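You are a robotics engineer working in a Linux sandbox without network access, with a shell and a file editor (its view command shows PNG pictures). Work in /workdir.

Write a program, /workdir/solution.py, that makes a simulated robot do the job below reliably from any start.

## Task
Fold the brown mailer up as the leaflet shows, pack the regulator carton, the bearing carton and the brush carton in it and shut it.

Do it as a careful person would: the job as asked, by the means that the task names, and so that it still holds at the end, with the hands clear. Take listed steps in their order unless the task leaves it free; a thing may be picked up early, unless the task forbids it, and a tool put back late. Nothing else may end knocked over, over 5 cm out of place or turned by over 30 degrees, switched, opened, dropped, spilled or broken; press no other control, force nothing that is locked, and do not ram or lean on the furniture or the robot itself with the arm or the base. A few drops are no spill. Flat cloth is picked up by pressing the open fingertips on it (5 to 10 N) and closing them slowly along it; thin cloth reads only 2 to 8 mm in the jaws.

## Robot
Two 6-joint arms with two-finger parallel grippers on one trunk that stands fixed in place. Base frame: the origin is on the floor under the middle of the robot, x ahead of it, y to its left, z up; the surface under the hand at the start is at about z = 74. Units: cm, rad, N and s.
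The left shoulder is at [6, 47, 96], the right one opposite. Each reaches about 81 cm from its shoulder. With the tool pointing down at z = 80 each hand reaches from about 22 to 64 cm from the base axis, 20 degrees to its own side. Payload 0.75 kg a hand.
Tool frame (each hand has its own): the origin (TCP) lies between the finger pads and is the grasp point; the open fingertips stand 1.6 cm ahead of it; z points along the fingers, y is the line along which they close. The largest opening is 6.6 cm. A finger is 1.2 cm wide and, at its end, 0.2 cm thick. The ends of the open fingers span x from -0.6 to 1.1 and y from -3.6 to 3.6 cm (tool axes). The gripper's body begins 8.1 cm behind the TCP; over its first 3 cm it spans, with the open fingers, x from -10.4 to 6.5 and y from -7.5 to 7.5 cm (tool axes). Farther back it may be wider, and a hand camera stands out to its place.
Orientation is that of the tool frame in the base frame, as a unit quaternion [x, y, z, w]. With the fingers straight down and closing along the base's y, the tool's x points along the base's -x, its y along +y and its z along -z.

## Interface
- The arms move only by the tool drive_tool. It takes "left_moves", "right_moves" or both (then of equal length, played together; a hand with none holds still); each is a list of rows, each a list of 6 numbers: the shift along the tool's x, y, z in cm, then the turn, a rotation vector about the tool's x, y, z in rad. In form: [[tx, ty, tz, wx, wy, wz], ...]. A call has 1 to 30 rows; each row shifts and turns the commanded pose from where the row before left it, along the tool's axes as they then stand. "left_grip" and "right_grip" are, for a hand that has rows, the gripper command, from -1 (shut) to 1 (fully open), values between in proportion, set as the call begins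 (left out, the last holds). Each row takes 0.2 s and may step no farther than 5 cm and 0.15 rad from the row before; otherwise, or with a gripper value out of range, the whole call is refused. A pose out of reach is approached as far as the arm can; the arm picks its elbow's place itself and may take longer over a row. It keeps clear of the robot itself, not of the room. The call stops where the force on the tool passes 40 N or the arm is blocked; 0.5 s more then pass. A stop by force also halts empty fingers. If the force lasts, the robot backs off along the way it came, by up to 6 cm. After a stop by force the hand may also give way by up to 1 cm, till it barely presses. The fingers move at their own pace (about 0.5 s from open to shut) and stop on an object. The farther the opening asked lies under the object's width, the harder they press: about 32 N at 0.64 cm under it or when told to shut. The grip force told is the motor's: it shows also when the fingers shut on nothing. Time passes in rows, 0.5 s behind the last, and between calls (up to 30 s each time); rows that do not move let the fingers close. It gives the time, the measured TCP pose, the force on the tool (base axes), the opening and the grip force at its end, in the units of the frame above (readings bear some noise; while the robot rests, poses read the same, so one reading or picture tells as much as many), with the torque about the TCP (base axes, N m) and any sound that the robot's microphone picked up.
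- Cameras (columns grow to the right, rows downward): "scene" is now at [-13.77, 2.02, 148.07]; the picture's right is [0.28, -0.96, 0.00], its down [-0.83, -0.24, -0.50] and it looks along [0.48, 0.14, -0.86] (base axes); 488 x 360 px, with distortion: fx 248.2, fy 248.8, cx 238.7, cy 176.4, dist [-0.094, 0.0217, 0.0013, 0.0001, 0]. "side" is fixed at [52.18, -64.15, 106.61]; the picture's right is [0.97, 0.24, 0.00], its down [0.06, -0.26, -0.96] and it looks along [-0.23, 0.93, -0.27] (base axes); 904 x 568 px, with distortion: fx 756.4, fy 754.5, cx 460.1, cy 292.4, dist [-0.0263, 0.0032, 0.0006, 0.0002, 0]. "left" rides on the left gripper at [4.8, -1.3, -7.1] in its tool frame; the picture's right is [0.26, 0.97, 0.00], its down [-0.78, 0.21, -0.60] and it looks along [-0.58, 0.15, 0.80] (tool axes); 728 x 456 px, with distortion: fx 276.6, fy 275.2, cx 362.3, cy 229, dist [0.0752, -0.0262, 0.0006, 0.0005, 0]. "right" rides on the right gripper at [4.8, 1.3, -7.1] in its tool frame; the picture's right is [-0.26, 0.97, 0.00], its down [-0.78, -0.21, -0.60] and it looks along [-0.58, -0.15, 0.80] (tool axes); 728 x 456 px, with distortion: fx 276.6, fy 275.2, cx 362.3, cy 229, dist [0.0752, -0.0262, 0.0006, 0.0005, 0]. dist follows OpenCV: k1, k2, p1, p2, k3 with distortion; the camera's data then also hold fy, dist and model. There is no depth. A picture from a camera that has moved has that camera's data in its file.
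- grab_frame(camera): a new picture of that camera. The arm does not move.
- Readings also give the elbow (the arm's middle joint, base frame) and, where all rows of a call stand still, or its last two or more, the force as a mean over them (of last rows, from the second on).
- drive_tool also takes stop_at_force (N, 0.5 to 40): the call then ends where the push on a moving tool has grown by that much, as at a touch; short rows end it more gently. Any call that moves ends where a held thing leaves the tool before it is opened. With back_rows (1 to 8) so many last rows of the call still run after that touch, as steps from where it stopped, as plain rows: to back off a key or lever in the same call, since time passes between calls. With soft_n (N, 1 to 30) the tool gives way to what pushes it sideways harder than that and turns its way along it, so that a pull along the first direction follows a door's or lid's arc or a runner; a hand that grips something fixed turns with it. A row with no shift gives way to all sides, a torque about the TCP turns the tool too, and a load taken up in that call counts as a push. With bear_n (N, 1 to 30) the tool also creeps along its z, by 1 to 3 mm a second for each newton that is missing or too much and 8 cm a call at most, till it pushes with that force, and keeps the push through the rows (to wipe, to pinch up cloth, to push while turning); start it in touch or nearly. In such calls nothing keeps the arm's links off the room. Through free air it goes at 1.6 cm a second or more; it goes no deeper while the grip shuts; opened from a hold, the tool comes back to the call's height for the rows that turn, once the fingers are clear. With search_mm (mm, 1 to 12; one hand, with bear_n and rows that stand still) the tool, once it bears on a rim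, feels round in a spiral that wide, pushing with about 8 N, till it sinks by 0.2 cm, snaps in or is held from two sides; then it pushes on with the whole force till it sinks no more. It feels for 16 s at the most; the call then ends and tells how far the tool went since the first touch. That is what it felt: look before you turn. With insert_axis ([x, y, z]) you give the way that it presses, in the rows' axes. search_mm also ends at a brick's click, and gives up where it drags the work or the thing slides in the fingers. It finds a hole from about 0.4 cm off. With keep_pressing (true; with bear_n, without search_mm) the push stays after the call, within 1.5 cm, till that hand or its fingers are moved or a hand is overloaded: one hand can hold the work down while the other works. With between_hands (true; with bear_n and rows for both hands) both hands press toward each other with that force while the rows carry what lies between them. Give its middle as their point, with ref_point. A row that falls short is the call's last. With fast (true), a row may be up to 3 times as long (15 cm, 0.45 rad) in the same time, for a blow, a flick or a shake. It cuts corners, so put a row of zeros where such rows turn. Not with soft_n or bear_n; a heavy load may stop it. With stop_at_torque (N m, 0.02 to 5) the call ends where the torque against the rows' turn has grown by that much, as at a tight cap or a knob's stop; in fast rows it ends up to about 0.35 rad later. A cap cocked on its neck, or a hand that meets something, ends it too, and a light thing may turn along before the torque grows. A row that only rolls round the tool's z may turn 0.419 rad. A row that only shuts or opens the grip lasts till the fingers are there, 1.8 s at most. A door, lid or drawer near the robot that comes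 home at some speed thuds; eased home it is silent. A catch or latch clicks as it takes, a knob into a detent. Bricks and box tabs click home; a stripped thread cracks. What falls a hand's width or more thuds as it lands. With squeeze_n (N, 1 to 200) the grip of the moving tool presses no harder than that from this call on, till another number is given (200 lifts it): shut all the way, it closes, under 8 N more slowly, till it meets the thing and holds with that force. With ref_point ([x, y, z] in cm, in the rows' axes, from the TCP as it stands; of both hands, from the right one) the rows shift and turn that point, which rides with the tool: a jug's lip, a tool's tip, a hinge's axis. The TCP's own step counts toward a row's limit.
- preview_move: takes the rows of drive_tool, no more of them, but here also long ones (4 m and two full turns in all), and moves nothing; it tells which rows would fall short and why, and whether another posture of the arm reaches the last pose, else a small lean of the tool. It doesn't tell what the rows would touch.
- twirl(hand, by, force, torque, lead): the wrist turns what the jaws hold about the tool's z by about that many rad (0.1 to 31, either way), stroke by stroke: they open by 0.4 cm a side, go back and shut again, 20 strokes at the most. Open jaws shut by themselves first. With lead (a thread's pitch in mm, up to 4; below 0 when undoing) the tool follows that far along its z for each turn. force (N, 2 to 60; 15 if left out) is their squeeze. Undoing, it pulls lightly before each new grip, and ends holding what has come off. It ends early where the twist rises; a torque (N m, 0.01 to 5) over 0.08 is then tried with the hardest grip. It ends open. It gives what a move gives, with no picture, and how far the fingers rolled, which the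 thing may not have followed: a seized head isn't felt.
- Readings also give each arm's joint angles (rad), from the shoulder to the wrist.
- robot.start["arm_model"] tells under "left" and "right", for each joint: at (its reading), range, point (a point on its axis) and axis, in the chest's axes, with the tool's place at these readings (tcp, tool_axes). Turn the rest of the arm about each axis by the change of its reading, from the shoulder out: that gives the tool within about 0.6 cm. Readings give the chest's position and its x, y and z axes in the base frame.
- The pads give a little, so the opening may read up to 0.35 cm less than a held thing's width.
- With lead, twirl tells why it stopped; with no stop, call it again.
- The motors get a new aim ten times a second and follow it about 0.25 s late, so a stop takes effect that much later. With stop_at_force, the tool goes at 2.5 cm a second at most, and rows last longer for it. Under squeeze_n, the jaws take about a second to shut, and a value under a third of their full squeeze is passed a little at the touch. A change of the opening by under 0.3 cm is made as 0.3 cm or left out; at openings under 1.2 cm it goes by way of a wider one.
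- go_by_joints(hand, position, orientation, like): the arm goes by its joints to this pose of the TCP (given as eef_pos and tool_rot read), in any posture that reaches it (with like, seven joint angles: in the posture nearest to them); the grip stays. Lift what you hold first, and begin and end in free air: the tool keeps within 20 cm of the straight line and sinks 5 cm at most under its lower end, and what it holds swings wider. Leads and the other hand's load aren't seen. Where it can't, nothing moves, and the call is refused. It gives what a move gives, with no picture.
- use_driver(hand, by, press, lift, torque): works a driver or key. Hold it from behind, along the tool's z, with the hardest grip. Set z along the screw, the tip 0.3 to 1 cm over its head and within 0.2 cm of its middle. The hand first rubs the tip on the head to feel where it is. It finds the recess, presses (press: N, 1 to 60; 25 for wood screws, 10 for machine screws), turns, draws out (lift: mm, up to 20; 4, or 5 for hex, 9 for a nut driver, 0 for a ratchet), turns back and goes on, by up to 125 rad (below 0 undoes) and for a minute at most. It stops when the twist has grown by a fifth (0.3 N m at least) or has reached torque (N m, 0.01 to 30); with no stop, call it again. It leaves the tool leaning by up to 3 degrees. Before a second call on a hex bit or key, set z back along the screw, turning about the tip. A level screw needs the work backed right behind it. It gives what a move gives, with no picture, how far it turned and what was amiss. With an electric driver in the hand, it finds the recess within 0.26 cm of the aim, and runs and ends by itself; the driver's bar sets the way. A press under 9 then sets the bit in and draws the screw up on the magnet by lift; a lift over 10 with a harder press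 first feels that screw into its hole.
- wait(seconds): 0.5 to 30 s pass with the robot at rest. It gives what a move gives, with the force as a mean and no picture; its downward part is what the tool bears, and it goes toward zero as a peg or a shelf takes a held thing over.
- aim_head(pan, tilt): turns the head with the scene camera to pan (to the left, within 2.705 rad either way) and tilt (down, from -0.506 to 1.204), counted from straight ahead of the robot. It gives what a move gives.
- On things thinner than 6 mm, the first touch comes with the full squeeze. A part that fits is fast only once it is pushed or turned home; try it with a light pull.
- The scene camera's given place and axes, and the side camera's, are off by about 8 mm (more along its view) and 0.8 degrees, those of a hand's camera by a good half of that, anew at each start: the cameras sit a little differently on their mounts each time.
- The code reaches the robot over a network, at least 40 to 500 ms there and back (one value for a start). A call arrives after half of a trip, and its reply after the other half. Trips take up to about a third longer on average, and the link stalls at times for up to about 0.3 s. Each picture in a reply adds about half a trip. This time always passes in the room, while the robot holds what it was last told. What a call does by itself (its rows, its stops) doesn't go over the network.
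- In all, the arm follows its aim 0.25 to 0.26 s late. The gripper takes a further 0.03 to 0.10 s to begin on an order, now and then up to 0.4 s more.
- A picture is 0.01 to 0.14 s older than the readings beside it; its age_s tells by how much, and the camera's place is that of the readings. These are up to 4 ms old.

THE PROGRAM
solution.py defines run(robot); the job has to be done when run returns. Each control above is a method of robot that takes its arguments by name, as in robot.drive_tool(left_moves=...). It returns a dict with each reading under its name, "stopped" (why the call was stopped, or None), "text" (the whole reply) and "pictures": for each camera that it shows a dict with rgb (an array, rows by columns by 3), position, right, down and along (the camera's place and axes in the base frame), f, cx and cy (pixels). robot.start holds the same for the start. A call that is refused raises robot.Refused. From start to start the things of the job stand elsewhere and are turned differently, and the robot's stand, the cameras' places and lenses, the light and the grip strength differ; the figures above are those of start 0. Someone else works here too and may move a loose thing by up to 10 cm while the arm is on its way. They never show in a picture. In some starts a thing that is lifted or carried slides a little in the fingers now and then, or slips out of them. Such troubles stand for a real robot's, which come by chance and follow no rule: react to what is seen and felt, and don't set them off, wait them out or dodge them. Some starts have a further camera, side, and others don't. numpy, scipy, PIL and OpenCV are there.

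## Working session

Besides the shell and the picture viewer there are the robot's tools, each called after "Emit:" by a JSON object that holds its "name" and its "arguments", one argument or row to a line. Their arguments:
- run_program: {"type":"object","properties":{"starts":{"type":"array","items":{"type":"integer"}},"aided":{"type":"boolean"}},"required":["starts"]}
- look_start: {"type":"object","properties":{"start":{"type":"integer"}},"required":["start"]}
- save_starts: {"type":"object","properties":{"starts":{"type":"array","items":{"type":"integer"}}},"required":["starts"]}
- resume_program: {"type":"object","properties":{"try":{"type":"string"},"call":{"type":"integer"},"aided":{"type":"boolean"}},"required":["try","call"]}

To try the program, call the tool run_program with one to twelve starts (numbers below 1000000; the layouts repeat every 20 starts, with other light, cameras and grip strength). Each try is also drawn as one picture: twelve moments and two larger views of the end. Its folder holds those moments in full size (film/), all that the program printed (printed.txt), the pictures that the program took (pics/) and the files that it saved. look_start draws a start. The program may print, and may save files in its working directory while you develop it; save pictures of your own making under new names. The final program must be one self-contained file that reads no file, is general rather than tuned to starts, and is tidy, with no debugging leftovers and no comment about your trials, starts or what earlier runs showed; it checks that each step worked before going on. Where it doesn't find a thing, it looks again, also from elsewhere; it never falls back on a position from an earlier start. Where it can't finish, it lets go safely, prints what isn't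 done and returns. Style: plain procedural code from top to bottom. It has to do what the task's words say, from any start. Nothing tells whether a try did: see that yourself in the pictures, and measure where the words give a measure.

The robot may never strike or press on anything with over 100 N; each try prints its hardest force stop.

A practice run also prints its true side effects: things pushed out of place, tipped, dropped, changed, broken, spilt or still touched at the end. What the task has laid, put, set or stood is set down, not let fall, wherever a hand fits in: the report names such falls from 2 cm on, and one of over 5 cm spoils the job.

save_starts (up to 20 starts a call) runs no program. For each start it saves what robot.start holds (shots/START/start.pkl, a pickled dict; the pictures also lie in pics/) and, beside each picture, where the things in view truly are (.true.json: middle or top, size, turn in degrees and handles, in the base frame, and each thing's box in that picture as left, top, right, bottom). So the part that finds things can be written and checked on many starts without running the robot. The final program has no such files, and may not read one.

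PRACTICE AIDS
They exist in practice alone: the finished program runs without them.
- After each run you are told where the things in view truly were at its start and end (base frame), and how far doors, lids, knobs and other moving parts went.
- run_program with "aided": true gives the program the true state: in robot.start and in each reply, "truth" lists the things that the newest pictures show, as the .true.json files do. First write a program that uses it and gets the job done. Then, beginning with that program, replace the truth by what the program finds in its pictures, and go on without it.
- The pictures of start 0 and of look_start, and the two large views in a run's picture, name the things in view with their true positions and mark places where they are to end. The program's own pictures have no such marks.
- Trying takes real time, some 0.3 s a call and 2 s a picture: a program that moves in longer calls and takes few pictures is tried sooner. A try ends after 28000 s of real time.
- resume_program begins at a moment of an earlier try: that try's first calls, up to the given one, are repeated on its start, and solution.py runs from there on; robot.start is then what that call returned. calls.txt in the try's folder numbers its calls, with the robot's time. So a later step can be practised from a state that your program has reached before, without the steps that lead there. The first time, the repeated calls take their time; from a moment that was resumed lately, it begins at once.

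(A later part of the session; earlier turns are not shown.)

```bash
cd /workdir; cat steps.py
```

```text
from mot import *
from geo import *
U_, V_ = V(1, 0, 0), V(0, 1, 0)
BACK, FRONT = V(0, 5.65, 0.15), V(0, -5.65, 0.15)
LIDS = ('back', 'lid', 'wingL', 'tuck', 'wingR', 'backearL', 'backearR')
def goto(robot, h, t, grip=None):
    move(robot, {h: swing(h, t)}, {} if grip is None else {h: grip}, step=4.0, free=True)
def jaws(w): return min(1.0, w / 3.3 - 1)
def hold(robot, h, u, v, R, force=32):
    S['touching'][h] = ('base',)
    move(robot, {h: [at(V(u, v, 3), R), at(V(u, v, 1.2), R)]}, {h: -1}, free=True)
    move(robot, {h: [at(V(u, v, 0.5), R, (0, 0, -8))]}, step=0.4)
    feel(robot, h, -UP * force)
def let_go(robot, h, up=3):
    move(robot, {h: [tip(h), lifted(tip(h), up)]}, free=True); S['touching'][h] = ()
def leaning(out, tilt, mount, aside=0):
    c, s = cs(tilt); z = -(out * s + UP * c); x = np.cross(UP, out); x = -x * np.sign(x @ mount)
    return turn(np.cross(UP, -x), aside) @ np.column_stack([x, np.cross(z, x), z])
def across(R, out): return -R[:, 1] * np.sign(R[:, 1] @ out)
def swung(t, hinge, axis, a):
    M = turn(axis, a); return hinge + M @ (t[0] - hinge), M @ t[1]
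def width(h): return S['r'][h + '_grip_width']
def find_edge(robot, h, edge, out, R, w, force):
    B = rz(S['box'][2]); centre = edge + across(R, out) * w / 2
    move(robot, {h: [at(centre + 0.9 * out + z * UP, R) for z in (3, 1.0)]}, {h: jaws(w)}, free=True); slack = width(h)
    move(robot, {h: [at(centre + 0.9 * out + 0.1 * UP, R, -3 * UP)]}, step=0.45)
    feel(robot, h, -5 * UP)
    p = local(tip(h)[0]); R = B.T @ tip(h)[1]
    move(robot, {h: [at(p - 1.2 * out, R, -4 * UP), at(p - 1.2 * out, R, -5 * UP - 0.7 * force * out)]}, step=0.3)
    got = local(tip(h)[0]); note('  edge', (p - centre) @ out, (got - centre) @ out, 'z', p[2] - centre[2], got[2] - centre[2], 'load', 50 * (width(h) - slack), S['r'][h + '_finger_force'])
    return got, B.T @ tip(h)[1], slack
def pry(robot, h, edge, out, length, R, w, want, upto=36):
    p, R, slack = find_edge(robot, h, edge, out, R, w, 8)
    load = lambda: want if 'fake' in S else 50 * (width(h) - slack)
    force = 7
    way = lambda a: at(p + out * length * (cs(a)[0] - 1) + UP * (length * cs(a)[1] - np.interp(a, (40, 70), (0, 1.2))), R, -force * out * np.interp(a, (20, 36, 70), (1, 0.7, 0.15)))
    for _ in range(5):
        force += min(4, max(0, want + 0.5 - load()))
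        move(robot, {h: [(*way(0)[:2], way(0)[2] - 4 * UP)]}); note('   force', force, 'load', load(), local(tip(h)[0]) - p)
        if load() > want - 0.6: break
    for part in ((3, 6), (9, 12), (16, 20, 25), (30, 36), (44, 52, 60, 68)):
        if part[0] > upto: break
        move(robot, {h: [way(a) for a in part]}, step=0.3); rep(f'{part[-1]} load {load():.1f} {(local(tip(h)[0]) - p).round(2)}', 'wall')
        if part[0] < 20: force += np.clip(want - load(), -2, 2)
    return p, R
def flick(robot, h, edge, out, length, R, w, force):
    p, R, slack = find_edge(robot, h, edge, out, R, w, force)
    way = lambda a: at(p + out * length * (cs(a)[0] - 1) + UP * length * cs(a)[1], R, -force * out * np.interp(a, (20, 36), (1, 0.7)))
    move(robot, {h: [(*way(0)[:2], way(0)[2] - 3 * UP)]})
    for part in ((4, 8, 12), (16, 20, 25), (30, 36)):
        move(robot, {h: [way(a) for a in part]}, step=0.3); rep(f'{part[-1]} load {50 * (width(h) - slack):.0f}')
    move(robot, {h: [tip(h), at(p + out * 0.3 + UP * 2, R), at(p + out + UP * 1.5, R)]}, step=1, free=True); rep('set')
def fold_over(robot, h, edge, out, length, R, w, upto, late=np.eye(3)):
    centre = edge + across(R, out) * w / 2
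    move(robot, {h: [at(centre + 0.9 * out + 0.1 * UP, R, -3 * UP)]}, step=0.45); feel(robot, h, -4 * UP)
    base = edge + UP * (local(tip(h)[0])[2] - centre[2])
    def way(a, away=0):
        c, s = cs(a); f = np.interp(a, (30, 60), (4, 0)) * (away == 0); r = length + away - np.interp(a, (0, 40, 80), (0.4, 0.7, 1.3))
        off = np.interp(a, (40, 90), (0, 0.2)); M = between((base, np.eye(3)), (base, late), np.interp(a, (80, 140), (0, 1)))[1]
        return at(base + out * (r * c + off * s - length) + UP * (r * s - off * c + 0.2 * (1 - c)) + M @ across(R, out) * w / 2, M @ R, -f * out)
    move(robot, {h: [(*way(0)[:2], way(0)[2] - 4 * UP)] + [way(a) for a in (8, 16, 24, 32, 40)]}, step=0.5); rep('40')
    move(robot, {h: [way(a) for a in np.linspace(40, upto, 2 + int((upto - 40) / 9))[1:]]}, step=1.2); rep(upto)
    return way
def lift_back(robot):
    h, g = 'left', 'right'
    edge, out, length = V(-13.72, 19.1, 0), -U_, 6.02
    R = leaning(out, 5, V_, -20); Rg = tool(g, -40, 32, 185)
    goto(robot, h, at(edge + V(0, 0, 9), R)); goto(robot, g, at(V(5, 13, 8), tool(g, 15, 38)))
    hold(robot, g, 5, 14, tool(g, 15, 38))
    look(robot, 'scene'); S['moving'] = LIDS
    flick(robot, h, edge, out, length, R, 4.4, 11)
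    way = fold_over(robot, h, edge, out, length, R, 4.4, 70); snap('b0')
    move(robot, {h: [way(55, 0.01), way(40, 0.5), way(30, 3.5)]}, free=True); rep('set')
    let_go(robot, g, 6); goto(robot, g, at(V(3, -2, 9), Rg)); hold(robot, g, 2, -1, Rg)
    hinge = edge - out * length + 0.15 * UP; axis = np.cross(out, UP)
    flap = lambda a, r: swung((hinge + r * out, leaning(out, 90, V_)), hinge, axis, a)
    move(robot, {h: [at(*flap(40, 8.5)), at(*flap(40, 4.0))]}, {h: jaws(4.4)}, step=1.2); rep('in'); snap('b1')
    move(robot, {h: [at(*flap(40, 4.0))] * 5}, {h: -1}); rep('pinch'); assert 'fake' in S or S['r'][h + '_grip_width'] > 0.02
    grip = lambda a: at(*swung(flap(np.interp(a, (0, 20, 50, 75), (40, 40, 5, -15)), 4.0), BACK, U_, a))
    move(robot, {h: [grip(a) for a in (10, 20, 30, 40, 50)]}, step=1.5); rep('50')
    move(robot, {h: [grip(a) for a in (60, 70, 80, 90, 96)]}, step=2); rep('100'); S['ang'].update(back=96); snap('b2')
    grip = lambda a: at(*swung(flap(np.interp(a, (48, 90), (0, -15)), 4.0), BACK, U_, a))
    move(robot, {h: [grip(a) for a in (90, 80, 70, 60, 48)]}, step=2)
    move(robot, {h: [grip(48)] * 3 + [lifted(grip(48), 0, 6)]}, {h: 0.5}, free=True); rep('free'); S['ang'].update(back=42); S['moving'] = ()
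def carry(robot, h, held, goal):
    start = S['box'].copy(); path = []
    for k in np.linspace(0, 1, 5)[1:]:
        S['box'] = start + (goal - start) * k; path.append(at(held[0] + 0.4 * UP, held[1]))
    move(robot, {h: path + [at(*held)]}, step=1.0); rep('carried')
def fetch(robot, goal):
    h, g = 'left', 'right'
    held = lambda a, u=-5.3: swung((V(u, 25.9, 0.15), leaning(-U_, 90, -V_)), BACK, U_, a)
    grip = lambda a, u=-5.3: at(*held(a, u))
    goto(robot, h, at(V(-22, 4, 20), tool(h, 0, 20, 160)))
    goto(robot, h, grip(42, -12), 1); snap('d0'); S['moving'] = LIDS
    move(robot, {h: [grip(42)]}); move(robot, {h: [grip(42)] * 5}, {h: -1}); rep('pinch'); assert 'fake' in S or S['r'][h + '_grip_width'] > 0.02
    let_go(robot, g, 8)
    R = tool(g, 10, 38)
    goto(robot, g, at(V(17, 0, 11), tool(g, 10, 25, 90))); goto(robot, g, at(V(17, 0, 8), R))
    carry(robot, h, held(42), goal)
    move(robot, {h: [grip(42)] * 3 + [grip(42, -14)]}, {h: 1}, free=True); S['moving'] = ()
    look(robot, 'scene'); true_box()
    hold(robot, g, 14.8, 0, R)
def on_wall(side, a, r, u, off):
    c, s = cs(a)
    return V(u, side * (5.65 + r * c + off * s), 0.15 + r * s - off * c)
def settle(robot, h, t, n=2, most=1.0):
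    for _ in range(n):
        miss = t[0] - tip(h)[0]
        if np.linalg.norm(miss) < 0.25: break
        move(robot, {h: [(aim(h)[0] + miss * min(1, most / np.linalg.norm(miss)), t[1], aim(h)[2])]}, step=0.5)
        rep(f"miss {(tip(h)[0] - t[0]).round(2)} F {S['r'][h + '_contact_force']}", 'front', 'back')
def normal(side, a): return V(0, -side * cs(a)[1], cs(a)[0])
def crease(robot, h, side, goal):
    for force in (14, 22, 28, 31, 31, 31, 31, 31, 31, 31):
        p = local(tip(h)[0]); a = np.degrees(np.arctan2(p[2] - 0.35, side * p[1] - 5.65))
        if a > goal: break
        feel(robot, h, rz(S['box'][2]) @ normal(side, a) * force)
        assert np.linalg.norm(local(tip(h)[0]) - p) < 1.5
        rep(f"{force} {a:.0f} {local(tip(h)[0]).round(1)} F {S['r'][h + '_contact_force']}", 'front', 'back')
def overfold_back(robot, top=156):
    h = 'left'
    way = lambda a, r, tilt, u=-4.5, off=0.6: at(on_wall(1, a, r, u, off), tool(h, np.interp(a, (35, 80), (-3, 10)), tilt, 90), normal(1, a) * np.clip(a - 40, 0, 120) * 0.24 / r)
    goto(robot, h, way(50, 22, 70, -17), -1); goto(robot, h, way(33, 19, 82, -15)); S['moving'] = LIDS
    path = [(50, 19.5, 82), (65, 19.5, 82), (80, 19.5, 82), (95, 19.5, 80), (108, 19, 72), (120, 17, 62), (130, 13, 52), (136, 9.5, 40), (141, 6.8, 30)]
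    move(robot, {h: [way(33, 19, 82)] + [way(*p) for p in path]}, step=2); rep('152'); S['ang'].update(back=152); snap('d1')
    move(robot, {h: [way(147, 6.5, 25, off=0.35)]}, step=0.5); crease(robot, h, 1, 151); look(robot, 'side'); rep('top'); S['ang'].update(back=top); snap('d2')
    move(robot, {h: [tip(h)] + [way(*p) for p in path[:1:-1]] + [way(75, 19.5, 82), way(75, 19.5, 82, -15)]}, step=2, free=True); look(robot, 'side'); rep('free')
    S['ang'].update(back=85); S['moving'] = ()
def fold_front(robot, top=156):
    h = 'left'; R = leaning(-V_, 5, -U_); edge = V(4, -12.55, 0)
    goto(robot, h, at(V(-20, -6, 20), tool(h, 0, 20, 60))); goto(robot, h, at(V(-12, -9, 14), R)); goto(robot, h, at(V(4, -9, 8), R))
    S['moving'] = ('front', 'frontearL', 'frontearR')
    flick(robot, h, edge, -V_, 6.9, R, 6.0, 13)
    way = fold_over(robot, h, edge, -V_, 6.9, R, 6.0, 110); S['ang'].update(front=110); snap('f0')
    move(robot, {h: [way(a) for a in range(100, 49, -10)] + [lifted(way(45), 6)]}, free=True); rep('free'); S['ang'].update(front=52)
    R = leaning(-V_, 12, -U_); way = lambda a, r=6.0, off=0.5: at(on_wall(-1, a, r, 4, off), R, normal(-1, a) * np.clip(a - 50, 0, 120) * 0.27 / r)
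    goto(robot, h, at(V(4, -13, 9), R), -1)
    move(robot, {h: [at(V(4, -13, 3), R), at(V(4, -11.2, 3), R), at(V(4, -9.6, 4.6), R)] + [way(a) for a in range(80, 141, 10)]}, step=1.5); rep('150')
    move(robot, {h: [way(148, off=0.3)]}, step=0.5); crease(robot, h, -1, 146); rep('top'); S['ang'].update(front=top); snap('f1')
    move(robot, {h: [tip(h)] + [way(a) for a in range(140, 69, -10)] + [at(V(4, -10, 10), R)]}, step=1.5, free=True); rep('free'); S['ang'].update(front=85); S['moving'] = ()
def on_ear(h, side, e, r, off, z):
    c, n = cs(e)
    return V(sign(h) * (8.5 + r * c + off * n), side * (5.8 - r * n + off * c), z)
def push_ear(robot, h, side, top=160):
    name = ('back' if side > 0 else 'front') + 'ear' + h[0].upper(); S['moving'] = (name,); wall = name[:-4]
    def way(e, r=4.3, off=0.75):
        f = lambda *y: np.interp(e, (30, 90, 120, 160), y)
        R = tool(h, f(5, -10, -14, -15), 58, 76) if side > 0 else tool(h, f(-20, -10, 0, 8), f(48, 54, 57, 54), f(60, 75, 80, 100))
        z = 3.4 if side > 0 else 2.9
        return at(on_ear(h, side, e, r, off, z) + V_ * side * z * f(0.1, 0.12, 0.25, 0.4), R, -V(sign(h) * cs(e)[1], side * cs(e)[0], 0) * np.interp(e, (0, 155), (0, 2.5)))
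    goto(robot, h, lifted(way(-20 * (side > 0), 12, 1), 5), -1)
    first = -42 if side > 0 else -20
    move(robot, {h: [way(first, 8, 1.5) if side > 0 else way(0, 9, 3.6), way(first, 4.4, 1.5)]}); snap(name + '0')
    for part in ((first, first / 2, 0, 15, 30), (45, 60, 75, 90), (105, 120, 135), (145, top)):
        move(robot, {h: [way(e) for e in part]}, step=1.0); rep(part[-1], wall); S['ang'][name] = part[-1]; snap(name + str(part[-1]))
    move(robot, {h: [way(e) for e in (140, 120, 100, 80)] + [lifted(way(80, 4, 9), 3)]}, step=1.5, free=True); rep('free', wall); S['ang'][name] = 88; S['moving'] = ()
def right_wall(robot, h, side, top=93):
    R = tool(h, 20, 58, 10) if side > 0 else tool(h, -25, 52, 60)
    way = lambda a, u=7.3: at(on_wall(side, a, 5.3, sign(h) * u, 0.6), R); S['moving'] = ('front', 'back')
    goto(robot, h, at(V(sign(h) * 21, 0, 9), tool(h, 0, 52, 60)), -1); goto(robot, h, lifted(way(50, 20), 4))
    move(robot, {h: [way(50, 14), way(50), way(70), way(top)]}, step=1.5); rep('pushed', 'front', 'back')
    move(robot, {h: [way(70), way(55), lifted(way(50, 20), 4)]}, free=True); rep('free', 'front', 'back'); S['moving'] = ()
def home(robot, h, grip=None):
    goto(robot, h, at(V(sign(h) * 22, -3, 14), tool(h, 0, 12, 90)), grip)
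def hold_front(robot, h, u=5.0, force=18):
    s = sign(h); R = leaning(-V_, 0, s * U_, 0); R = turn(V_, s * 17) @ R; p = V(s * u, -5.65, 4.8); S['touching'][h] = ('front',)
    goto(robot, h, at(p + V(s * 2, -1, 9), R), jaws(4))
    move(robot, {h: [at(p + V(0, -0.5, 0), R)]}, free=True)
    move(robot, {h: [at(p, R)] * 5}, {h: -1}); rep(f'held {width(h)}')
    feel(robot, h, -UP * force); rep('pressed')
def raise_side(robot, h):
    s = sign(h); out = s * U_; N = h[0].upper(); S['moving'] = ('outer' + N, 'top' + N, 'inner' + N)
    edge = V(s * 23.18, 0.2, 0); R0 = leaning(out, 5, -V_)
    goto(robot, h, at(edge + 9 * UP, R0))
    pry(robot, h, edge, out, 7.1, R0, 4.4, 6, 68)
    R = leaning(out, 0, -V_)
    held = lambda a: at(V(s * (8.82 + 6.9 * cs(a)[0] + 0.68 * cs(a)[0]), -2.2, 3.6 + 6.9 * cs(a)[1] + 0.68 * cs(45 + a / 2)[1]), R)
    move(robot, {h: [at(V(s * 17.6, -2.2, 7.8), R), at(V(s * 21.0, -2.2, 6.5), R), at(V(s * 21.0, -2.2, 1.8), R), at(V(s * 18.5, -2.2, 2.0), R)]}, {h: 1}, step=1.5, free=True); rep('low', 'wall')
    move(robot, {h: [held(0)]}, step=1); move(robot, {h: [held(0)] * 5}, {h: -1}); rep(f'pinch {width(h)}', 'wall'); assert 'fake' in S or width(h) > 0.05
    move(robot, {h: [held(a) for a in (10, 20, 30, 40, 50, 60)]}, step=1); rep('60', 'wall', 'ear')
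    move(robot, {h: [held(a) for a in (70, 80, 90)]}, step=1); rep('90', 'wall', 'ear'); snap('s0'); look(robot, 'side')
    move(robot, {h: [held(a) for a in (75, 60, 45)]}, step=1)
    move(robot, {h: [held(45)] * 3 + [(held(45)[0] + rz(S['box'][2]) @ V(s * 2, 0, 5), held(45)[1])]}, {h: 1}, free=True); rep('free', 'wall', 'ear')
    S['ang'].update({'outer' + N: 40, 'top' + N: 12, 'inner' + N: 12}); S['moving'] = ()
def roll_side(robot, h):
    s = sign(h); out = s * U_; N = h[0].upper(); parts = ('outer' + N, 'top' + N, 'inner' + N)
    def way(u, z, tilt, w=6.6, f=(0, 0, 0)):
        R = tool(h, 0, tilt, 178)
        return at(V(s * u, -2.4, z) - across(R, out * cs(tilt)[0] - UP * cs(tilt)[1]) * w / 2, R, f)
    say = lambda t: rep(f"{t} w {width(h)} {S['r'][h + '_finger_force']} {local(tip(h)[0]).round(1)}", 'wall', 'ear')
    goto(robot, h, at(V(s * 24, -3, 17), tool(h, 0, 12, 90))); goto(robot, h, way(21, 11, 8), 1); S['moving'] = parts
    move(robot, {h: [way(19, 9.3, 10), way(14, 10.2, 16), way(10, 10.3, 17), way(6.5, 9.9, 17)]}, step=1.2); say('first'); S['ang'].update(zip(parts, (90, 21, 21))); snap('r0')
    move(robot, {h: [way(5.3, 9.5, 17), way(4.3, 8.7, 17), way(3.7, 7.6, 17)]}, step=0.6); say('flat'); S['ang'].update(zip(parts, (90, 45, 45))); snap('r1')
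    for u, z, tilt, w in ((3.6, 5.8, 12, 5.7), (4.2, 3.6, 6, 4.8), (5.0, 2.3, 2, 4.0), (5.8, 1.6, 0, 3.2)):
        move(robot, {h: [way(u, z, tilt, w)] * 2}, {h: jaws(w)}, step=0.7); say(w)
    z = local(tip(h)[0])[2]
    move(robot, {h: [way(7.0, z + 0.2, 0, 2.0), way(7.9, z + 0.5, 0, 1.0), way(7.9, z + 0.7, 0, 1.0)]}, {h: -1}); say('shut')
    move(robot, {h: [way(7.9, z + 0.7, 0, 1.0)] * 2}); say('wait')
    S['ang'].update(zip(parts, (90, 90, 90))); snap('r4')
    move(robot, {h: [way(7.9, z + 0.7, 0, 1.0)] * 3}, {h: -1}, squeeze_n=8); say('eased')
    for dz in (0.2, -0.3, -0.8):
        move(robot, {h: [way(7.9, z + dz, 0, 1.0, -UP * 8)]}, step=0.3); say('down')
        if 'click' in S['r']['text']: break
    move(robot, {h: [way(7.9, 2.2, 0, 1)] * 3}, {h: jaws(3.5)}, squeeze_n=200); say('opened')
    move(robot, {h: [way(7.9, 12, 0, 1)]}, free=True); rep('free'); S['moving'] = ()
def right_back(robot, h, top=94):
    way = lambda a, u=5.0: at(on_wall(1, a, 20.5, sign(h) * u, 0.6), tool(h, np.interp(a, (50, 80), (-8, 10)), 82, 90), normal(1, a) * np.clip(a - 60, 0, 120) * 0.012)
    goto(robot, h, at(V(sign(h) * 24, 4, 22), tool(h, 0, 45, 90)), -1); goto(robot, h, way(52, 15)); S['moving'] = LIDS
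    move(robot, {h: [way(52)] + [way(a) for a in (60, 75, 88, top)]}, step=2); rep('pushed'); S['ang'].update(back=90)
    move(robot, {h: [way(88), way(76), way(70), way(70, 15)]}, step=2, free=True); rep('free', 'wall'); S['ang'].update(back=85); S['moving'] = ()
    goto(robot, h, at(V(sign(h) * 24, 2, 22), tool(h, 0, 45, 90)))
def seat(robot, h, u=8.5):
    s = sign(h); R = tool(h, 0, 0, 178); N = h[0].upper(); S['moving'] = ('outer' + N, 'top' + N, 'inner' + N)
    move(robot, {h: [at(V(s * u, -2.2, 9), R)] * 3}, {h: -1}, free=True)
    move(robot, {h: [at(V(s * u, -2.2, 7.3), R, -4 * UP)]}, step=0.5); rep(f'on {local(tip(h)[0]).round(2)}', 'wall')
    for f in (10, 20): feel(robot, h, -UP * f); rep(f'{f} {local(tip(h)[0]).round(2)}', 'wall')
    let_go(robot, h, 4); rep('seated', 'wall'); S['moving'] = ()
def leave_front(robot, h):
    t = tip(h); move(robot, {h: [t] * 3 + [lifted(t, 0, 6)]}, {h: jaws(3)}, free=True); S['touching'][h] = (); rep('left alone')
def on(name, p, R, f=(0, 0, 0), **ang):
    M, t = fold(name, {'back': 90, **ang}); return at(M @ p + t, M @ R, f)
def on_tuck(h, t, u=4.5, f=(0, 0, 0), a=0):
    return on('tuck', V(sign(h) * u, 26.7, 0.15), leaning(sign(h) * U_, 90, -V_), f, tuck=t, lid=a)
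def beside(robot, h, grip=None):
    goto(robot, h, at(V(sign(h) * 22, 2, 19), tool(h, 0, 50, 90)), grip)
def take_tuck(robot, h, t):
    goto(robot, h, at(V(sign(h) * 24, 2, 21), tool(h, 0, 40, 0)), 1); goto(robot, h, on_tuck(h, t, 16)); S['moving'] = LIDS
    move(robot, {h: [on_tuck(h, t)]}, free=True); move(robot, {h: [on_tuck(h, t)] * 5}, {h: -1}); rep(f'tuck {width(h)}', 'lid', 'tuck')
def crease_tuck(robot, h):
    for part in ((15, 30, 45), (60, 75, 90), (100, 112), (90, 70, 45)):
        move(robot, {h: [on_tuck(h, t, f=-6 * UP) for t in part]}, step=1); rep(part[-1], 'lid', 'tuck'); S['ang']['tuck'] = part[-1]; snap(f't{part[-1]}')
def dip_lid(robot, h):
    S['moving'] = LIDS
    for part in ((8, 16), (24, 32), (40, 50), (58, 66), (50, 40, 30)):
        move(robot, {h: [on_tuck(h, 48, f=-3 * UP, a=a) for a in part]}, step=1); rep(f"{part[-1]} {S['r'][h + '_contact_force']}", 'lid', 'tuck'); S['ang']['lid'] = part[-1]; snap(f'a{part[-1]}')
def leave_tuck(robot, h, t, a=0):
    move(robot, {h: [on_tuck(h, t, a=a)] * 3 + [on_tuck(h, t, 17, a=a)]}, {h: jaws(4)}, free=True); rep('left tuck', 'lid', 'tuck')
def fold_wing(robot, h, lasts=(1.9,)):
    s = sign(h); N = 'wing' + h[0].upper(); R = leaning(s * U_, 90, V_); S['moving'] = (N,)
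    def way(a, w=6.6, d=4.7, off=0.3):
        c, n = cs(a); return on('lid', V(s * (7.7 + d * c + off * n), 19.0, 0.15 + d * n - off * c - w / 2), R)
    say = lambda t: rep(f"{t} w {width(h)} {S['r'][h + '_finger_force']} {local(tip(h)[0]).round(1)}", 'lid', 'tuck')
    goto(robot, h, way(-10, d=12), 1); move(robot, {h: [way(-22)]}, free=True); snap('w0')
    for part in ((-10, 0, 15, 30), (45, 60, 75), (90, 105, 118)):
        move(robot, {h: [way(a) for a in part]}, step=0.8); say(part[-1]); S['ang'][N] = part[-1]
    snap('w1')
    for a, w in ((122, 4.9), (135, 3.9), (147, 3.0)):
        move(robot, {h: [way(a, w)] * 2}, {h: jaws(w)}, step=0.7); say(a)
    for w in lasts:
        end = on('lid', V(s * 3.2, 19.0, w / 2), R)
        move(robot, {h: [end] * 3}, {h: jaws(w)}); say('squeezed'); S['ang'][N] = 160; snap('w2')
        move(robot, {h: [way(135), way(110), way(90), way(75)]}, {h: 1}, step=1); say('back')
        if w != lasts[-1]: move(robot, {h: [way(90), way(105), way(118), way(130)]}, step=1)
    move(robot, {h: [way(20, d=12)]}, free=True); S['ang'][N] = 92; S['moving'] = ()
def backstop(robot, h):
    R = tool(h, 35, 62, 90); S['touching'][h] = ('back',)
    goto(robot, h, at(V(sign(h) * 20, 7, 12), tool(h, 0, 62, 90)), -1)
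    move(robot, {h: [at(V(sign(h) * 9, 9, 8), tool(h, 20, 62, 90)), at(V(0, 7.5, 5.5), R), at(V(0, 5.7, 5.2), R)]}, step=1.5); rep('stop', 'lid')
def pointing(back, mount):
    z = -unit(back); x = -unit(mount - z * (mount @ z)); return np.column_stack([x, np.cross(z, x), z])
def track(robot, h, path, step=0.8, most=2.0, say=None):
    extra = np.zeros(3)
    for t in path:
        move(robot, {h: [(t[0] + extra, *t[1:])]}, step=step); miss = t[0] - tip(h)[0]
        extra = extra + 0.8 * miss; extra *= min(1, most / (np.linalg.norm(extra) + 1e-9))
        if say: rep(f"{local(tip(h)[0]).round(1)} miss {(miss @ rz(S['box'][2])).round(1)} F {S['r'][h + '_contact_force']}", *say)
def shut(robot, h):
    s = sign(h); S['moving'] = ('lid', 'tuck', 'wingL', 'wingR'); w = 4.0; far = 3.4
    spot = lambda n, v, a, t, off=0.15: (lambda M, d: M @ V(0, v, -off) + d)(*fold(n, dict(back=90, lid=a, tuck=t)))
    fork = lambda lean: turn(U_, lean) @ tool(h, 0, 20, 90)
    def way(a, t, off=0.15):
        c, n = cs(t); front = spot('tuck', 23.51 + far, a, t, off)
        d = spot('lid', 23.51 - np.sqrt(w ** 2 - (far * n) ** 2) + far * c, a, t) - front
        lean = max(0, np.degrees(np.arctan2(d[2], d[1])))
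        return at(front + V(0, *cs(lean)) * w / 2, fork(lean))
    goto(robot, h, at(V(s * 14, -3, 22), fork(0)), jaws(w)); goto(robot, h, way(33, 43, 3))
    track(robot, h, [way(*p) for p in ((33, 43, 1), (33, 48), (33, 66), (35, 84), (38, 100), (42, 110), (47, 116), (54, 117), (62, 116), (70, 113))], say=('lid', 'tuck'))
    S['ang'].update(lid=70, tuck=113); snap('c70'); look(robot, 'side'); S['ang'].update(tuck=105)
    top = lambda a, lean, w, f=0: at(spot('lid', 20.0, a, 0) - V(0, *cs(lean)) * w / 2, fork(lean), -UP * f)
    move(robot, {h: [top(70, 12, 4)]}, step=0.7); rep('up', 'lid', 'tuck')
    move(robot, {h: [top(72, 0, 6.6)]}, {h: 1}, step=0.7); rep('open', 'lid', 'tuck')
    for a in (80, 87, 92):
        move(robot, {h: [top(a, 0, 6.6, 3)]}, step=0.5); rep(f"{a} {S['r'][h + '_contact_force']}", 'lid', 'tuck'); S['ang'].update(lid=a)
    move(robot, {h: [top(94, 0, 6.6, 12)]}, step=0.3); rep(f"pressed {local(tip(h)[0]).round(1)} {S['r'][h + '_contact_force']}", 'lid', 'tuck')
    let_go(robot, h, 5); rep('free', 'lid', 'tuck')
def hold_rim(robot, h):
    s = sign(h); R = tool(h, -5, 58, 90); S['touching'][h] = tuple(n + h[0].upper() for n in ('outer', 'top', 'inner', 'frontear', 'backear'))
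    goto(robot, h, at(V(s * 18, -1, 13), R), -1)
    track(robot, h, [at(V(s * 10.5, -1, 9), R), at(V(s * 8.4, -1, 8.3), R), at(V(s * 8.3, -1, 8.0), R)], step=1.5, say=('lid',))
    move(robot, {h: [(aim(h)[0] - 0.6 * UP, aim(h)[1], -5 * UP)]}, step=0.3)
    feel(robot, h, rz(S['box'][2]) @ V(-s * 3, 0, -16)); rep(f'rim {local(tip(h)[0]).round(2)}', 'lid')
```

```bash
cd /workdir; cat vis.py first.py
```

```text
import cv2
from scipy.ndimage import map_coordinates
from scipy.optimize import minimize
from mot import *
from geo import *
CARTONS = {'regulator': (8.5, 5.2, 2.0), 'bearing': (4.6, 4.6, 1.7), 'brush': (6.2, 3.6, 1.6)}
MOUNT = [0.35] * 3 + [0.009] * 3
JOINT = [0.015, 0.02, 0.02, 0.04, 0.04, 0.05]
SLOT = {'left': slice(3, 15), 'right': slice(15, 27), 'scene': slice(27, 33)}
def begin_vision():
    S['fix'] = np.zeros(33); S['cov'] = np.diag(V(3, 3, 0.1, *(JOINT + MOUNT) * 2, *[0.9] * 3, *[0.015] * 3) ** 2)
def colours(pic):
    f = cv2.GaussianBlur(pic['rgb'].astype(np.float32), (0, 0), 0.7) + 4
    a, b, g = np.log(f[..., 0] / f[..., 1]), np.log(f[..., 1] / f[..., 2]), f[..., 1]
    like = (abs(a - b + 0.38) < 0.11) & (abs(a + b + 0.08) < 0.3) & (g > 70)
    a0, b0, g0 = [np.median(c[like]) if like.sum() > 300 else d for c, d in ((a, -0.23), (b, 0.15), (g, 130))]
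    a, b, lit = a - a0, b - b0, g > 0.36 * g0
    return {'edge': f[..., 0] - np.exp(a0 + 0.185) * g,
            'bench': lit & (abs(a) < 0.12) & (abs(b) < 0.11),
            'card': lit & (a > 0.27) & (a < 0.6) & (b > 0.02) & (b < 0.36),
            'label': (g > 1.25 * g0) & (a > 0.08) & (a < 0.3) & (b < 0.02) & (b > -0.3),
            'regulator': (b < -0.3) & (a < 0.1) & (f[..., 2] > 0.45 * g0),
            'bearing': lit & (b > 0.42) & (a > 0.1),
            'brush': (g > 0.3 * g0) & (a < -0.14) & (b > -0.02)}
def lens(name, pic, fix=None):
    fix = S['fix'][SLOT[name]] if fix is None else fix
    centre, axes = pic['position'], np.column_stack([pic['right'], pic['down'], pic['along']]); R = axes
    if name in SIDE:
        p0, R0 = fk(name, pic['q']); p, R = fk(name, pic['q'] + fix[:6])
        centre, axes = p + R @ R0.T @ (centre - p0), R @ R0.T @ axes
    centre, axes = centre + R @ fix[-6:-3], Rot.from_rotvec(R @ fix[-3:]).as_matrix() @ axes
    k1, k2, p1, p2, k3 = pic['dist']
    def project(P):
        Q = (P - centre) @ axes; z = np.maximum(Q[..., 2], 0.5); x, y = Q[..., 0] / z, Q[..., 1] / z
        r = np.minimum(x * x + y * y, 2.9); g = 1 + r * (k1 + r * (k2 + r * k3)); near = r < 2.9
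        x, y = x * g + near * (2 * p1 * x * y + p2 * (r + 2 * x * x)), y * g + near * (p1 * (r + 2 * y * y) + 2 * p2 * x * y)
        return np.stack([pic['f'] * x + pic['cx'], pic['fy'] * y + pic['cy']], -1)
    return project, centre
def sample(image, px, outside=0.0):
    return map_coordinates(image.astype(np.float32), [px[..., 1], px[..., 0]], order=1, cval=outside)
def rim(name):
    P = np.array(PANELS[name][3], float); D = np.roll(P, -1, 0) - P; L = np.linalg.norm(D, axis=1)
    turn = np.sign((P[:, 0] * D[:, 1] - P[:, 1] * D[:, 0]).sum())
    rows = [(*(p + d * t), 0.15, *(d / n * turn), 0, min(t, 1 - t) * n > 0.25) for p, d, n in zip(P, D, L) if n > 0 for t in np.arange(0, 1, 1 / np.ceil(n / 0.5))]
    rows = np.array(rows); return rows[:, :3], rows[:, 3:6], rows[:, 6] > 0
RIMS = {name: rim(name) for name in PANELS}
def placed(name, box, ang):
    R, t = fold(name, ang); B = rz(box[2]); return B @ R, B @ t + V(box[0], box[1], TABLE)
def outline(project, centre, box, ang, shape, skip=()):
    mask = np.zeros(shape, np.uint8); parts = []
    for name, (P, T, use) in RIMS.items():
        R, t = placed(name, box, ang); W = P @ R.T + t; N = R[:, 2]
        cv2.fillPoly(mask, [(project(W) * 4).round().astype(np.int32)], 1, shift=2)
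        facing = np.sign((centre - W) @ N); out = np.cross(T, UP)
        lift = 0.15 * facing * (((centre - W) * (out @ R.T)).sum(1) < 0)
        W = W + lift[:, None] * N; px = project(W); along = project(W + 0.1 * T @ R.T) - px
        n = along[:, ::-1] * (1, -1); n /= np.linalg.norm(n, axis=1)[:, None] + 1e-9
        n *= np.sign(((project(W + 0.1 * out @ R.T) - px) * n).sum(1))[:, None]
        if name not in skip: parts.append((np.full(use.sum(), name), (P + lift[:, None] * UP)[use], px[use], n[use]))
    names, P, px, n = (np.concatenate(c) for c in zip(*parts))
    free = (sample(mask, px + 3 * n, 1) < 0.3) & (sample(mask, px + 6 * n, 1) < 0.3) & (sample(mask, px - 3 * n) > 0.7)
    return names[free], P[free], px[free], n[free]
def edges(col, px, n, reach):
    s = np.arange(-reach - 3, reach + 3.1, 0.5); X = px[:, None] + n[:, None] * s[:, None]
    c = sample(col['edge'], X); inner, outer = sample(col['card'], X) > 0.5, sample(col['bench'], X) > 0.5
    g = (c[:, 4:-8] - c[:, 8:-4]) * (inner[:, :-12] & outer[:, 12:])
    j = (g * (1 - 0.4 * abs(s[6:-6]) / reach)).argmax(1); i = np.arange(len(j)); g = c[:, 4:-8] - c[:, 8:-4]
    good = inner[i, j] & outer[i, j + 12] & (g[i, j] > 5) & (j > 0) & (j < g.shape[1] - 1); j = np.clip(j, 1, g.shape[1] - 2)
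    bend = np.minimum(g[i, j - 1] - 2 * g[i, j] + g[i, j + 1], -1e-3)
    return good, s[6:-6][j] + np.clip(0.25 * (g[i, j - 1] - g[i, j + 1]) / bend, -1, 1)
def locate(name, pic, loose={}, learn=False, skip=()):
    col = colours(pic); keys = list(loose); own = np.arange(33)[SLOT[name]]
    start = np.r_[S['box'], S['fix'][3:], np.zeros(6), [S['ang'].get(k, 0) for k in keys]]; x = start.copy()
    wobble = ([0.05] * 3 + [0.003] * 3) if name in SIDE else ([0.05] * 3 + [0.0003] * 3)
    prior = np.diag(np.r_[np.zeros(33), wobble, list(loose.values())] ** 2); prior[:33, :33] = S['cov']; weight = np.linalg.inv(prior)
    def model(x):
        fix = x[own].copy(); fix[-6:] += x[33:39]
        return *lens(name, pic, fix), x[:3], {**S['ang'], **dict(zip(keys, x[39:]))}
    def pixels(x, names, P):
        project, _, box, ang = model(x); W = np.zeros_like(P)
        for k in set(names):
            R, t = placed(k, box, ang); W[names == k] = P[names == k] @ R.T + t
        return project(W)
    for reach in (36, 28, 20, 12, 8, 5, 3, 3) if name in SIDE else (8, 6, 4, 3, 2, 2):
        names, P, px, n = outline(*model(x), col['card'].shape, skip); good, miss = edges(col, px, n, reach)
        if good.sum() < 12: return None
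        names, P, px, n, miss = names[good], P[good], px[good], n[good], miss[good]; J = np.zeros((len(P), len(x)))
        for i in (0, 1, 2, *own, *range(33, len(x))):
            J[:, i] = ((pixels(x + 1e-4 * np.eye(len(x))[i], names, P) - px) * n).sum(1) / 1e-4
        step = np.zeros(len(x)); scale = max(0.8, reach / 5)
        for k in range(6):
            w = 0.3 / scale ** 2 / (1 + ((miss - J @ step) / (scale * max(1, 3 - k))) ** 2); H = J.T @ (J * w[:, None]) + weight
            step = np.linalg.solve(H, J.T @ (w * miss) + weight @ (start - x))
        x += step
    fits = abs(miss - J @ step) < 1.5; cov = np.linalg.inv(H)
    S['seen'] = (model(x), px, n, miss, names)
    if fits.sum() < 20: return None
    S['box'] = x[:3]
    if learn:
        S['fix'], S['cov'] = x[:33], cov[:33, :33]
        for h in SIDE:
            off = x[SLOT[h]][:6]; S['aim'][h] = S['aim'][h] + off - S['off'][h]; S['off'][h] = off
    else: S['cov'][:3, :3] = cov[:3, :3]
    return {'points': int(fits.sum()), 'share': fits.sum() / len(good), **{k: x[39 + i] for i, k in enumerate(keys) if cov[39 + i, 39 + i] < (loose[k] / 3) ** 2}}
def unsure(shift=0.6, turn=0.04):
    S['cov'][:3] = 0; S['cov'][:, :3] = 0; S['cov'][:3, :3] = np.diag(V(shift, shift, turn) ** 2)
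GRID = np.stack([*np.meshgrid(np.arange(-5, 95, 0.5), np.arange(-65, 85, 0.5), indexing='ij'), np.full((200, 300), TABLE)], -1)
def plan_view(name, pic, image, height=0):
    return sample(image, lens(name, pic)[0](GRID + height * UP))
def relief(pic):
    col = colours(pic); spot = lambda r: cv2.getStructuringElement(cv2.MORPH_ELLIPSE, (r, r))
    things = cv2.morphologyEx((plan_view('scene', pic, col['bench'] | col['card']) < 0.5).astype(np.uint8), cv2.MORPH_OPEN, spot(4))
    white = cv2.morphologyEx((plan_view('scene', pic, col['label']) > 0.5).astype(np.uint8), cv2.MORPH_CLOSE, spot(13))
    tall = cv2.distanceTransform(cv2.dilate(cv2.morphologyEx(white, cv2.MORPH_OPEN, spot(25)), spot(5)), cv2.DIST_L2, 3)
    return np.maximum(2.5 * things, np.minimum(tall, 27))
def find_blank(name, pic):
    col = colours(pic); view = plan_view(name, pic, col['card']) - plan_view(name, pic, col['bench']); best = (0, None)
    view = cv2.copyMakeBorder(view, 66, 66, 66, 66, cv2.BORDER_CONSTANT)
    for yaw in np.radians(np.arange(-180, 180, 3)):
        shape = np.zeros((133, 133), np.uint8)
        for n in PANELS: cv2.fillPoly(shape, [((corners(n, {}) @ rz(yaw).T)[:, 1::-1] * 8 + 264).round().astype(np.int32)], 1, shift=2)
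        score = cv2.matchTemplate(view, (2.0 * shape - cv2.dilate(shape, np.ones((9, 9)))).astype(np.float32), cv2.TM_CCORR) / shape.sum()
        i = np.unravel_index(score.argmax(), score.shape)
        if score[i] > best[0]: best = (score[i], V(*GRID[i][:2], yaw))
    return best
def cuboid(kind, spot, base=0):
    corners = np.array([(a, b, c) for a in (-0.5, 0.5) for b in (-0.5, 0.5) for c in (0, 1)]) * CARTONS[kind]
    return corners @ rz(spot[2]).T + V(spot[0], spot[1], TABLE + base)
def find_carton(name, pic, kind, near=None, within=14):
    col = colours(pic); project = lens(name, pic)[0]; a, b, c = CARTONS[kind]
    body, label = [cv2.blur(plan_view(name, pic, col[k], c), (9, 9)) for k in (kind, 'label')]
    clear = cv2.blur(plan_view(name, pic, col['label'] | col['card'], c), (25, 25))
    hint = np.sqrt(body * label) * (clear < 0.6)
    if near is not None: hint *= np.linalg.norm(GRID[..., :2] - near[:2], axis=-1) < within
    if hint.max() < 0.08: return None
    guess = GRID[np.unravel_index(hint.argmax(), hint.shape)]
    span = project(np.array([guess + V(u, v, z) for u in (-7, 7) for v in (-7, 7) for z in (0, c)]))
    low, high = np.maximum(span.min(0), 0).astype(int), np.minimum(span.max(0), pic['rgb'].shape[1::-1]).astype(int)
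    k = max(1, int(np.sqrt(np.prod(high - low) / 6000))); rows, cols = np.mgrid[low[1]:high[1]:k, low[0]:high[0]:k].reshape(2, -1)
    vote = (1.0 * col[kind] + 0.8 * col['label'] - col['bench'] - col['card'] - sum(col[o] for o in CARTONS if o != kind) - 0.05)[rows, cols]; px = np.c_[cols, rows]
    def inside(spot):
        hull = cv2.convexHull(project(cuboid(kind, spot)).astype(np.float32))[:, 0]; d = np.roll(hull, -1, 0) - hull
        n = d[:, ::-1] * (1, -1) / (np.linalg.norm(d, axis=1)[:, None] + 1e-6)
        return np.clip(0.5 - (px @ n.T - (hull * n).sum(1)).max(1) / (1.5 * k), 0, 1)
    tries = [minimize(lambda s: -vote @ inside(s), s, method='Nelder-Mead', options={'initial_simplex': s + np.vstack([np.zeros(3), np.diag([1, 1, 0.3])]), 'xatol': 0.01, 'fatol': 0.5}) for s in [V(*guess[:2], t) for t in np.arange(0, np.pi, np.pi / 4)]]
    best = min(tries, key=lambda t: t.fun)
    area = cv2.contourArea(cv2.convexHull(project(cuboid(kind, best.x)).astype(np.float32))) / k ** 2
    return best.x, -best.fun / area
def picture(name):
    return {**S['pics'][name], 'q': q_now(name) - S['off'][name] if name in SIDE else None}
def overlay(pic, tag=''):
    (project, centre, box, ang), px, n, miss, names = S['seen']; im = pic['rgb'][:, :, ::-1].copy()
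    for k, (P, T, use) in RIMS.items():
        R, t = placed(k, box, ang); cv2.polylines(im, [(project(P @ R.T + t) * 4).round().astype(np.int32)], True, (255, 255, 0), 1, cv2.LINE_AA, 2)
    for p, m in zip(px + n * miss[:, None], miss): cv2.circle(im, tuple((p * 4).round().astype(int).tolist()), 5, (0, 0, 255) if abs(m) > 1.5 else (0, 255, 255), -1, cv2.LINE_AA, 2)
    cv2.putText(im, tag, (5, 20), 0, 0.6, (255, 255, 255), 2); return im
from steps import *
from vis import *
SQUARE = rz(-np.pi / 2)
def still(robot, h, grip=None, rows=2):
    move(robot, {h: [aim(h)] * rows}, {} if grip is None else {h: grip})
def visit(robot, h, t, grip=None):
    move(robot, {h: swing(h, t) + [t[:2]]}, {} if grip is None else {h: grip}, step=4.0, free=True)
def shoot(robot, name):
    keep(robot.grab_frame(camera=name)); return 'fake' in S or picture(name)
def sight(robot, name, loose={}, learn=False, skip=()):
    pic = shoot(robot, name)
    if 'fake' in S: return {}
    S.pop('seen', None); got = locate(name, pic, loose, learn, skip); log_view(name, pic, got); return got
def log_view(name, pic, got):
    T = S['T'].get(''); n = S['views'] = S.get('views', 0) + 1
    pickle.dump((name, pic, dict(S['ang']), S['box'], S['fix'], S['T']), open(f'view_{n:03d}.pkl', 'wb'))
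    cv2.imwrite(f'view_{n:03d}.jpg', overlay(pic, f"{n} {name} call {S['calls']}") if 'seen' in S else pic['rgb'][:, :, ::-1])
    note('  view', n, name, got and {k: round(float(v), 2) for k, v in got.items()}, S['box'] * (1, 1, 57.3), 'err', (S['box'] * (1, 1, 57.3) - V(*T['centre'][:2], T['yaw'])) if T else '')
def aside(h): return V(30, 33 * SIDE[h], 96), SQUARE @ tool(h, 0, 5, 100)
def survey(robot):
    begin_vision(); S['box'] = V(32, 8, -np.pi / 2)
    for h in sorted(SIDE, key=lambda h: tip(h)[0][1] * SIDE[h], reverse=True): visit(robot, h, aside(h), 1)
    if 'fake' in S: T = S['T']['']; S['box'] = V(*T['centre'][:2], np.radians(T['yaw']))
    else: score, S['box'] = find_blank('scene', shoot(robot, 'scene')); note('blank', score)
    sight(robot, 'scene', learn=True); S['bench'] = S['pics'].get('scene'); S['heights'] = np.zeros(GRID.shape[:2])
    middle = at(V(0, 5, 0), np.eye(3))[0]
    for h in SIDE:
        centre = V(np.clip(middle[0], 33, 38), np.clip(middle[1] * SIDE[h], -8, 22) * SIDE[h], TABLE)
        for u, v, far, yaw, tilt, roll in ((8, 0, 21, 0, 5, 0), (2, 6, 22, 15, 42, 25), (2, -3, 24, -5, 57, 80), (13, 0, 18, 0, 12, 90), (9, -2, 15, -10, 8, 150)):
            R = SQUARE @ tool(h, yaw, tilt, roll); t = centre + SQUARE @ V(sign(h) * u, v, 0) - far * R[:, 2], R
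            if reaches(h, t): visit(robot, h, t); sight(robot, h, learn=True)
            else: print('skip', h, u, v)
        visit(robot, h, aside(h))
    if 'fake' not in S: S['heights'] = relief(S['bench'])
    note('fix', np.degrees(S['off']['left']), np.degrees(S['off']['right']), S['fix'][9:12], S['fix'][21:24], np.sqrt(np.diag(S['cov']))[:3])
def reaches(h, t, spare=1.5):
    q = ik(h, t[0] - 1.6 * t[1][:, 2], t[1])
    return q is not None and (q > Q_LOW + 0.1).all() and (q < Q_HIGH - 0.08).all() and q[4] > 0.28 and np.linalg.norm(fk(h, q, True)[1] - shoulder(h)) < 60.6 - spare
HULL = np.array([(x, y * k, z) for k in (-1, 1) for x, y, z in ((3.5, 7.5, -9.6), (-3.5, 7.5, -9.6), (3.5, 7.5, -12), (-3.5, 7.5, -12), (6.5, 2.8, -9.6), (6.5, 2.8, -11.6), (-8, 2.7, -10.9), (-12, 2.7, -10.9), (-12, 2.7, -15.6), (3, 4, -5.3), (-2.6, 4, -5.3))])
def height_at(P, heights):
    return sample(heights, (P[..., 1::-1] - GRID[0, 0, 1::-1]) * 2)
def room(t):
    P = HULL @ t[1].T + t[0]
    return min((P[:, 2] - TABLE - height_at(P, S['heights'])).min(), np.hypot(np.maximum(P[:, 0] - 17.7, 0), np.maximum(P[:, 2] - 83.3, 0)).min() - 1)
def steady(robot, h, spots):
    B = rz(S['box'][2])
    for tilt in (15, 25, 32, 38, 43):
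        for u, v in spots:
            for roll in (90, 45, 0):
                p = at(V(u, v, 0.3), B)[0]; d = unit((p - shoulder(h)) * (1, 1, 0)); R = B.T @ pointing(UP * cs(tilt)[0] - d * cs(tilt)[1], d) @ rz(np.radians(roll))
                t = at(V(u, v, 0.3), R)
                if reaches(h, t, 2.5) and room(t) > 0.8:
                    note('steady', tilt, u, v, roll); goto(robot, h, at(V(u, v, 9), R), -1); hold(robot, h, u, v, R, 28); return
    raise ValueError('no hold')
def by_tuck(a, u, r=2.5):
    return V(u, 5.65 + 17.7 * cs(a)[0], 0.15 + 17.7 * cs(a)[1] + r), leaning(V_, 0, U_)
def haul(robot, h, held, stops, up=0.3):
    path = []
    for goal in stops:
        start = S['box'].copy()
        for k in np.linspace(0, 1, 2 + int(abs(goal - start)[2] / 0.15))[1:]:
            S['box'] = start + (goal - start) * k; path.append(at(held[0] + up * UP, held[1]))
    move(robot, {h: path + [at(*held)] * 3}, step=1.2); rep('carried')
def lift_by_tuck(robot):
    h, g = 'left', 'right'; S['moving'] = LIDS; u = -2
    steady(robot, g, [(u, -3) for u in (14, 6, 0)] + [(u, -10) for u in (3, -2)]); edge = V(u, 29.72, 0); R0, R = leaning(V_, 5, U_), leaning(V_, 0, U_)
    visit(robot, h, at(edge + V(0, -1, 9), R0), jaws(4.4)); unsure(0.3, 0.02); sight(robot, h, learn=True)
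    pry(robot, h, edge, V_, 6.21, R0, 4.4, 6, 68)
    move(robot, {h: [at(V(u, v, z), R) for v, z in ((24.6, 7.0), (27.5, 5.8), (27.5, 1.6), (25.5, 1.8))]}, {h: 1}, step=1.5, free=True); rep('low')
    move(robot, {h: [at(*by_tuck(0, u))]}, step=1); still(robot, h, -1, 5); rep(f'pinch {width(h)}'); assert 'fake' in S or width(h) > 0.05
    let_go(robot, g, 6); visit(robot, g, aside(g)); mark('p')
    x, y, yaw = S['box']; x, y = min(x, 28), max(y, 11)
    move(robot, {h: [at(*by_tuck(14, u))]}, step=1); rep('ramp')
    haul(robot, h, by_tuck(14, u), [V(x, y, yaw), V(x, y, -np.pi / 2), V(29, 11, -np.pi / 2)], 0); note(S['box'])
    R = tool(g, 0, 38); goto(robot, g, at(V(15, 0, 9), R), -1); hold(robot, g, 14.8, 0, R); S['ang'].update(back=14, tuck=76); rep('held')
    unsure(1.5, 0.1); sight(robot, 'scene', dict(back=4, lid=6), skip=('tuck',)); sight(robot, g, dict(back=4, lid=6), skip=('tuck',))
    u = local(tip(h)[0])[0]; note('u', local(tip(h)[0]))
    for part in ((20, 30), (40, 50, 60), (70, 80, 90, 100), (85, 72, 60, 48)):
        move(robot, {h: [at(*by_tuck(a, u)) for a in part]}, step=2); rep(f"{part[-1]} {S['r'][h + '_contact_force']}"); S['ang'].update(back=part[-1], tuck=90 - part[-1]); snap(f'k{part[-1]}')
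    t = at(*by_tuck(48, u)); move(robot, {h: [t]}); move(robot, {h: [t] * 3 + [lifted(t, 5)]}, {h: 1}, free=True); rep('free'); S['moving'] = (); S['ang'].update(back=44, tuck=22)
    visit(robot, h, at(V(-18, 2, 18), tool(h, 0, 30, 90)))
    unsure(0.5, 0.03)
    for name in ('scene', h): sight(robot, name, dict(back=12, lid=8, tuck=12), True)
```

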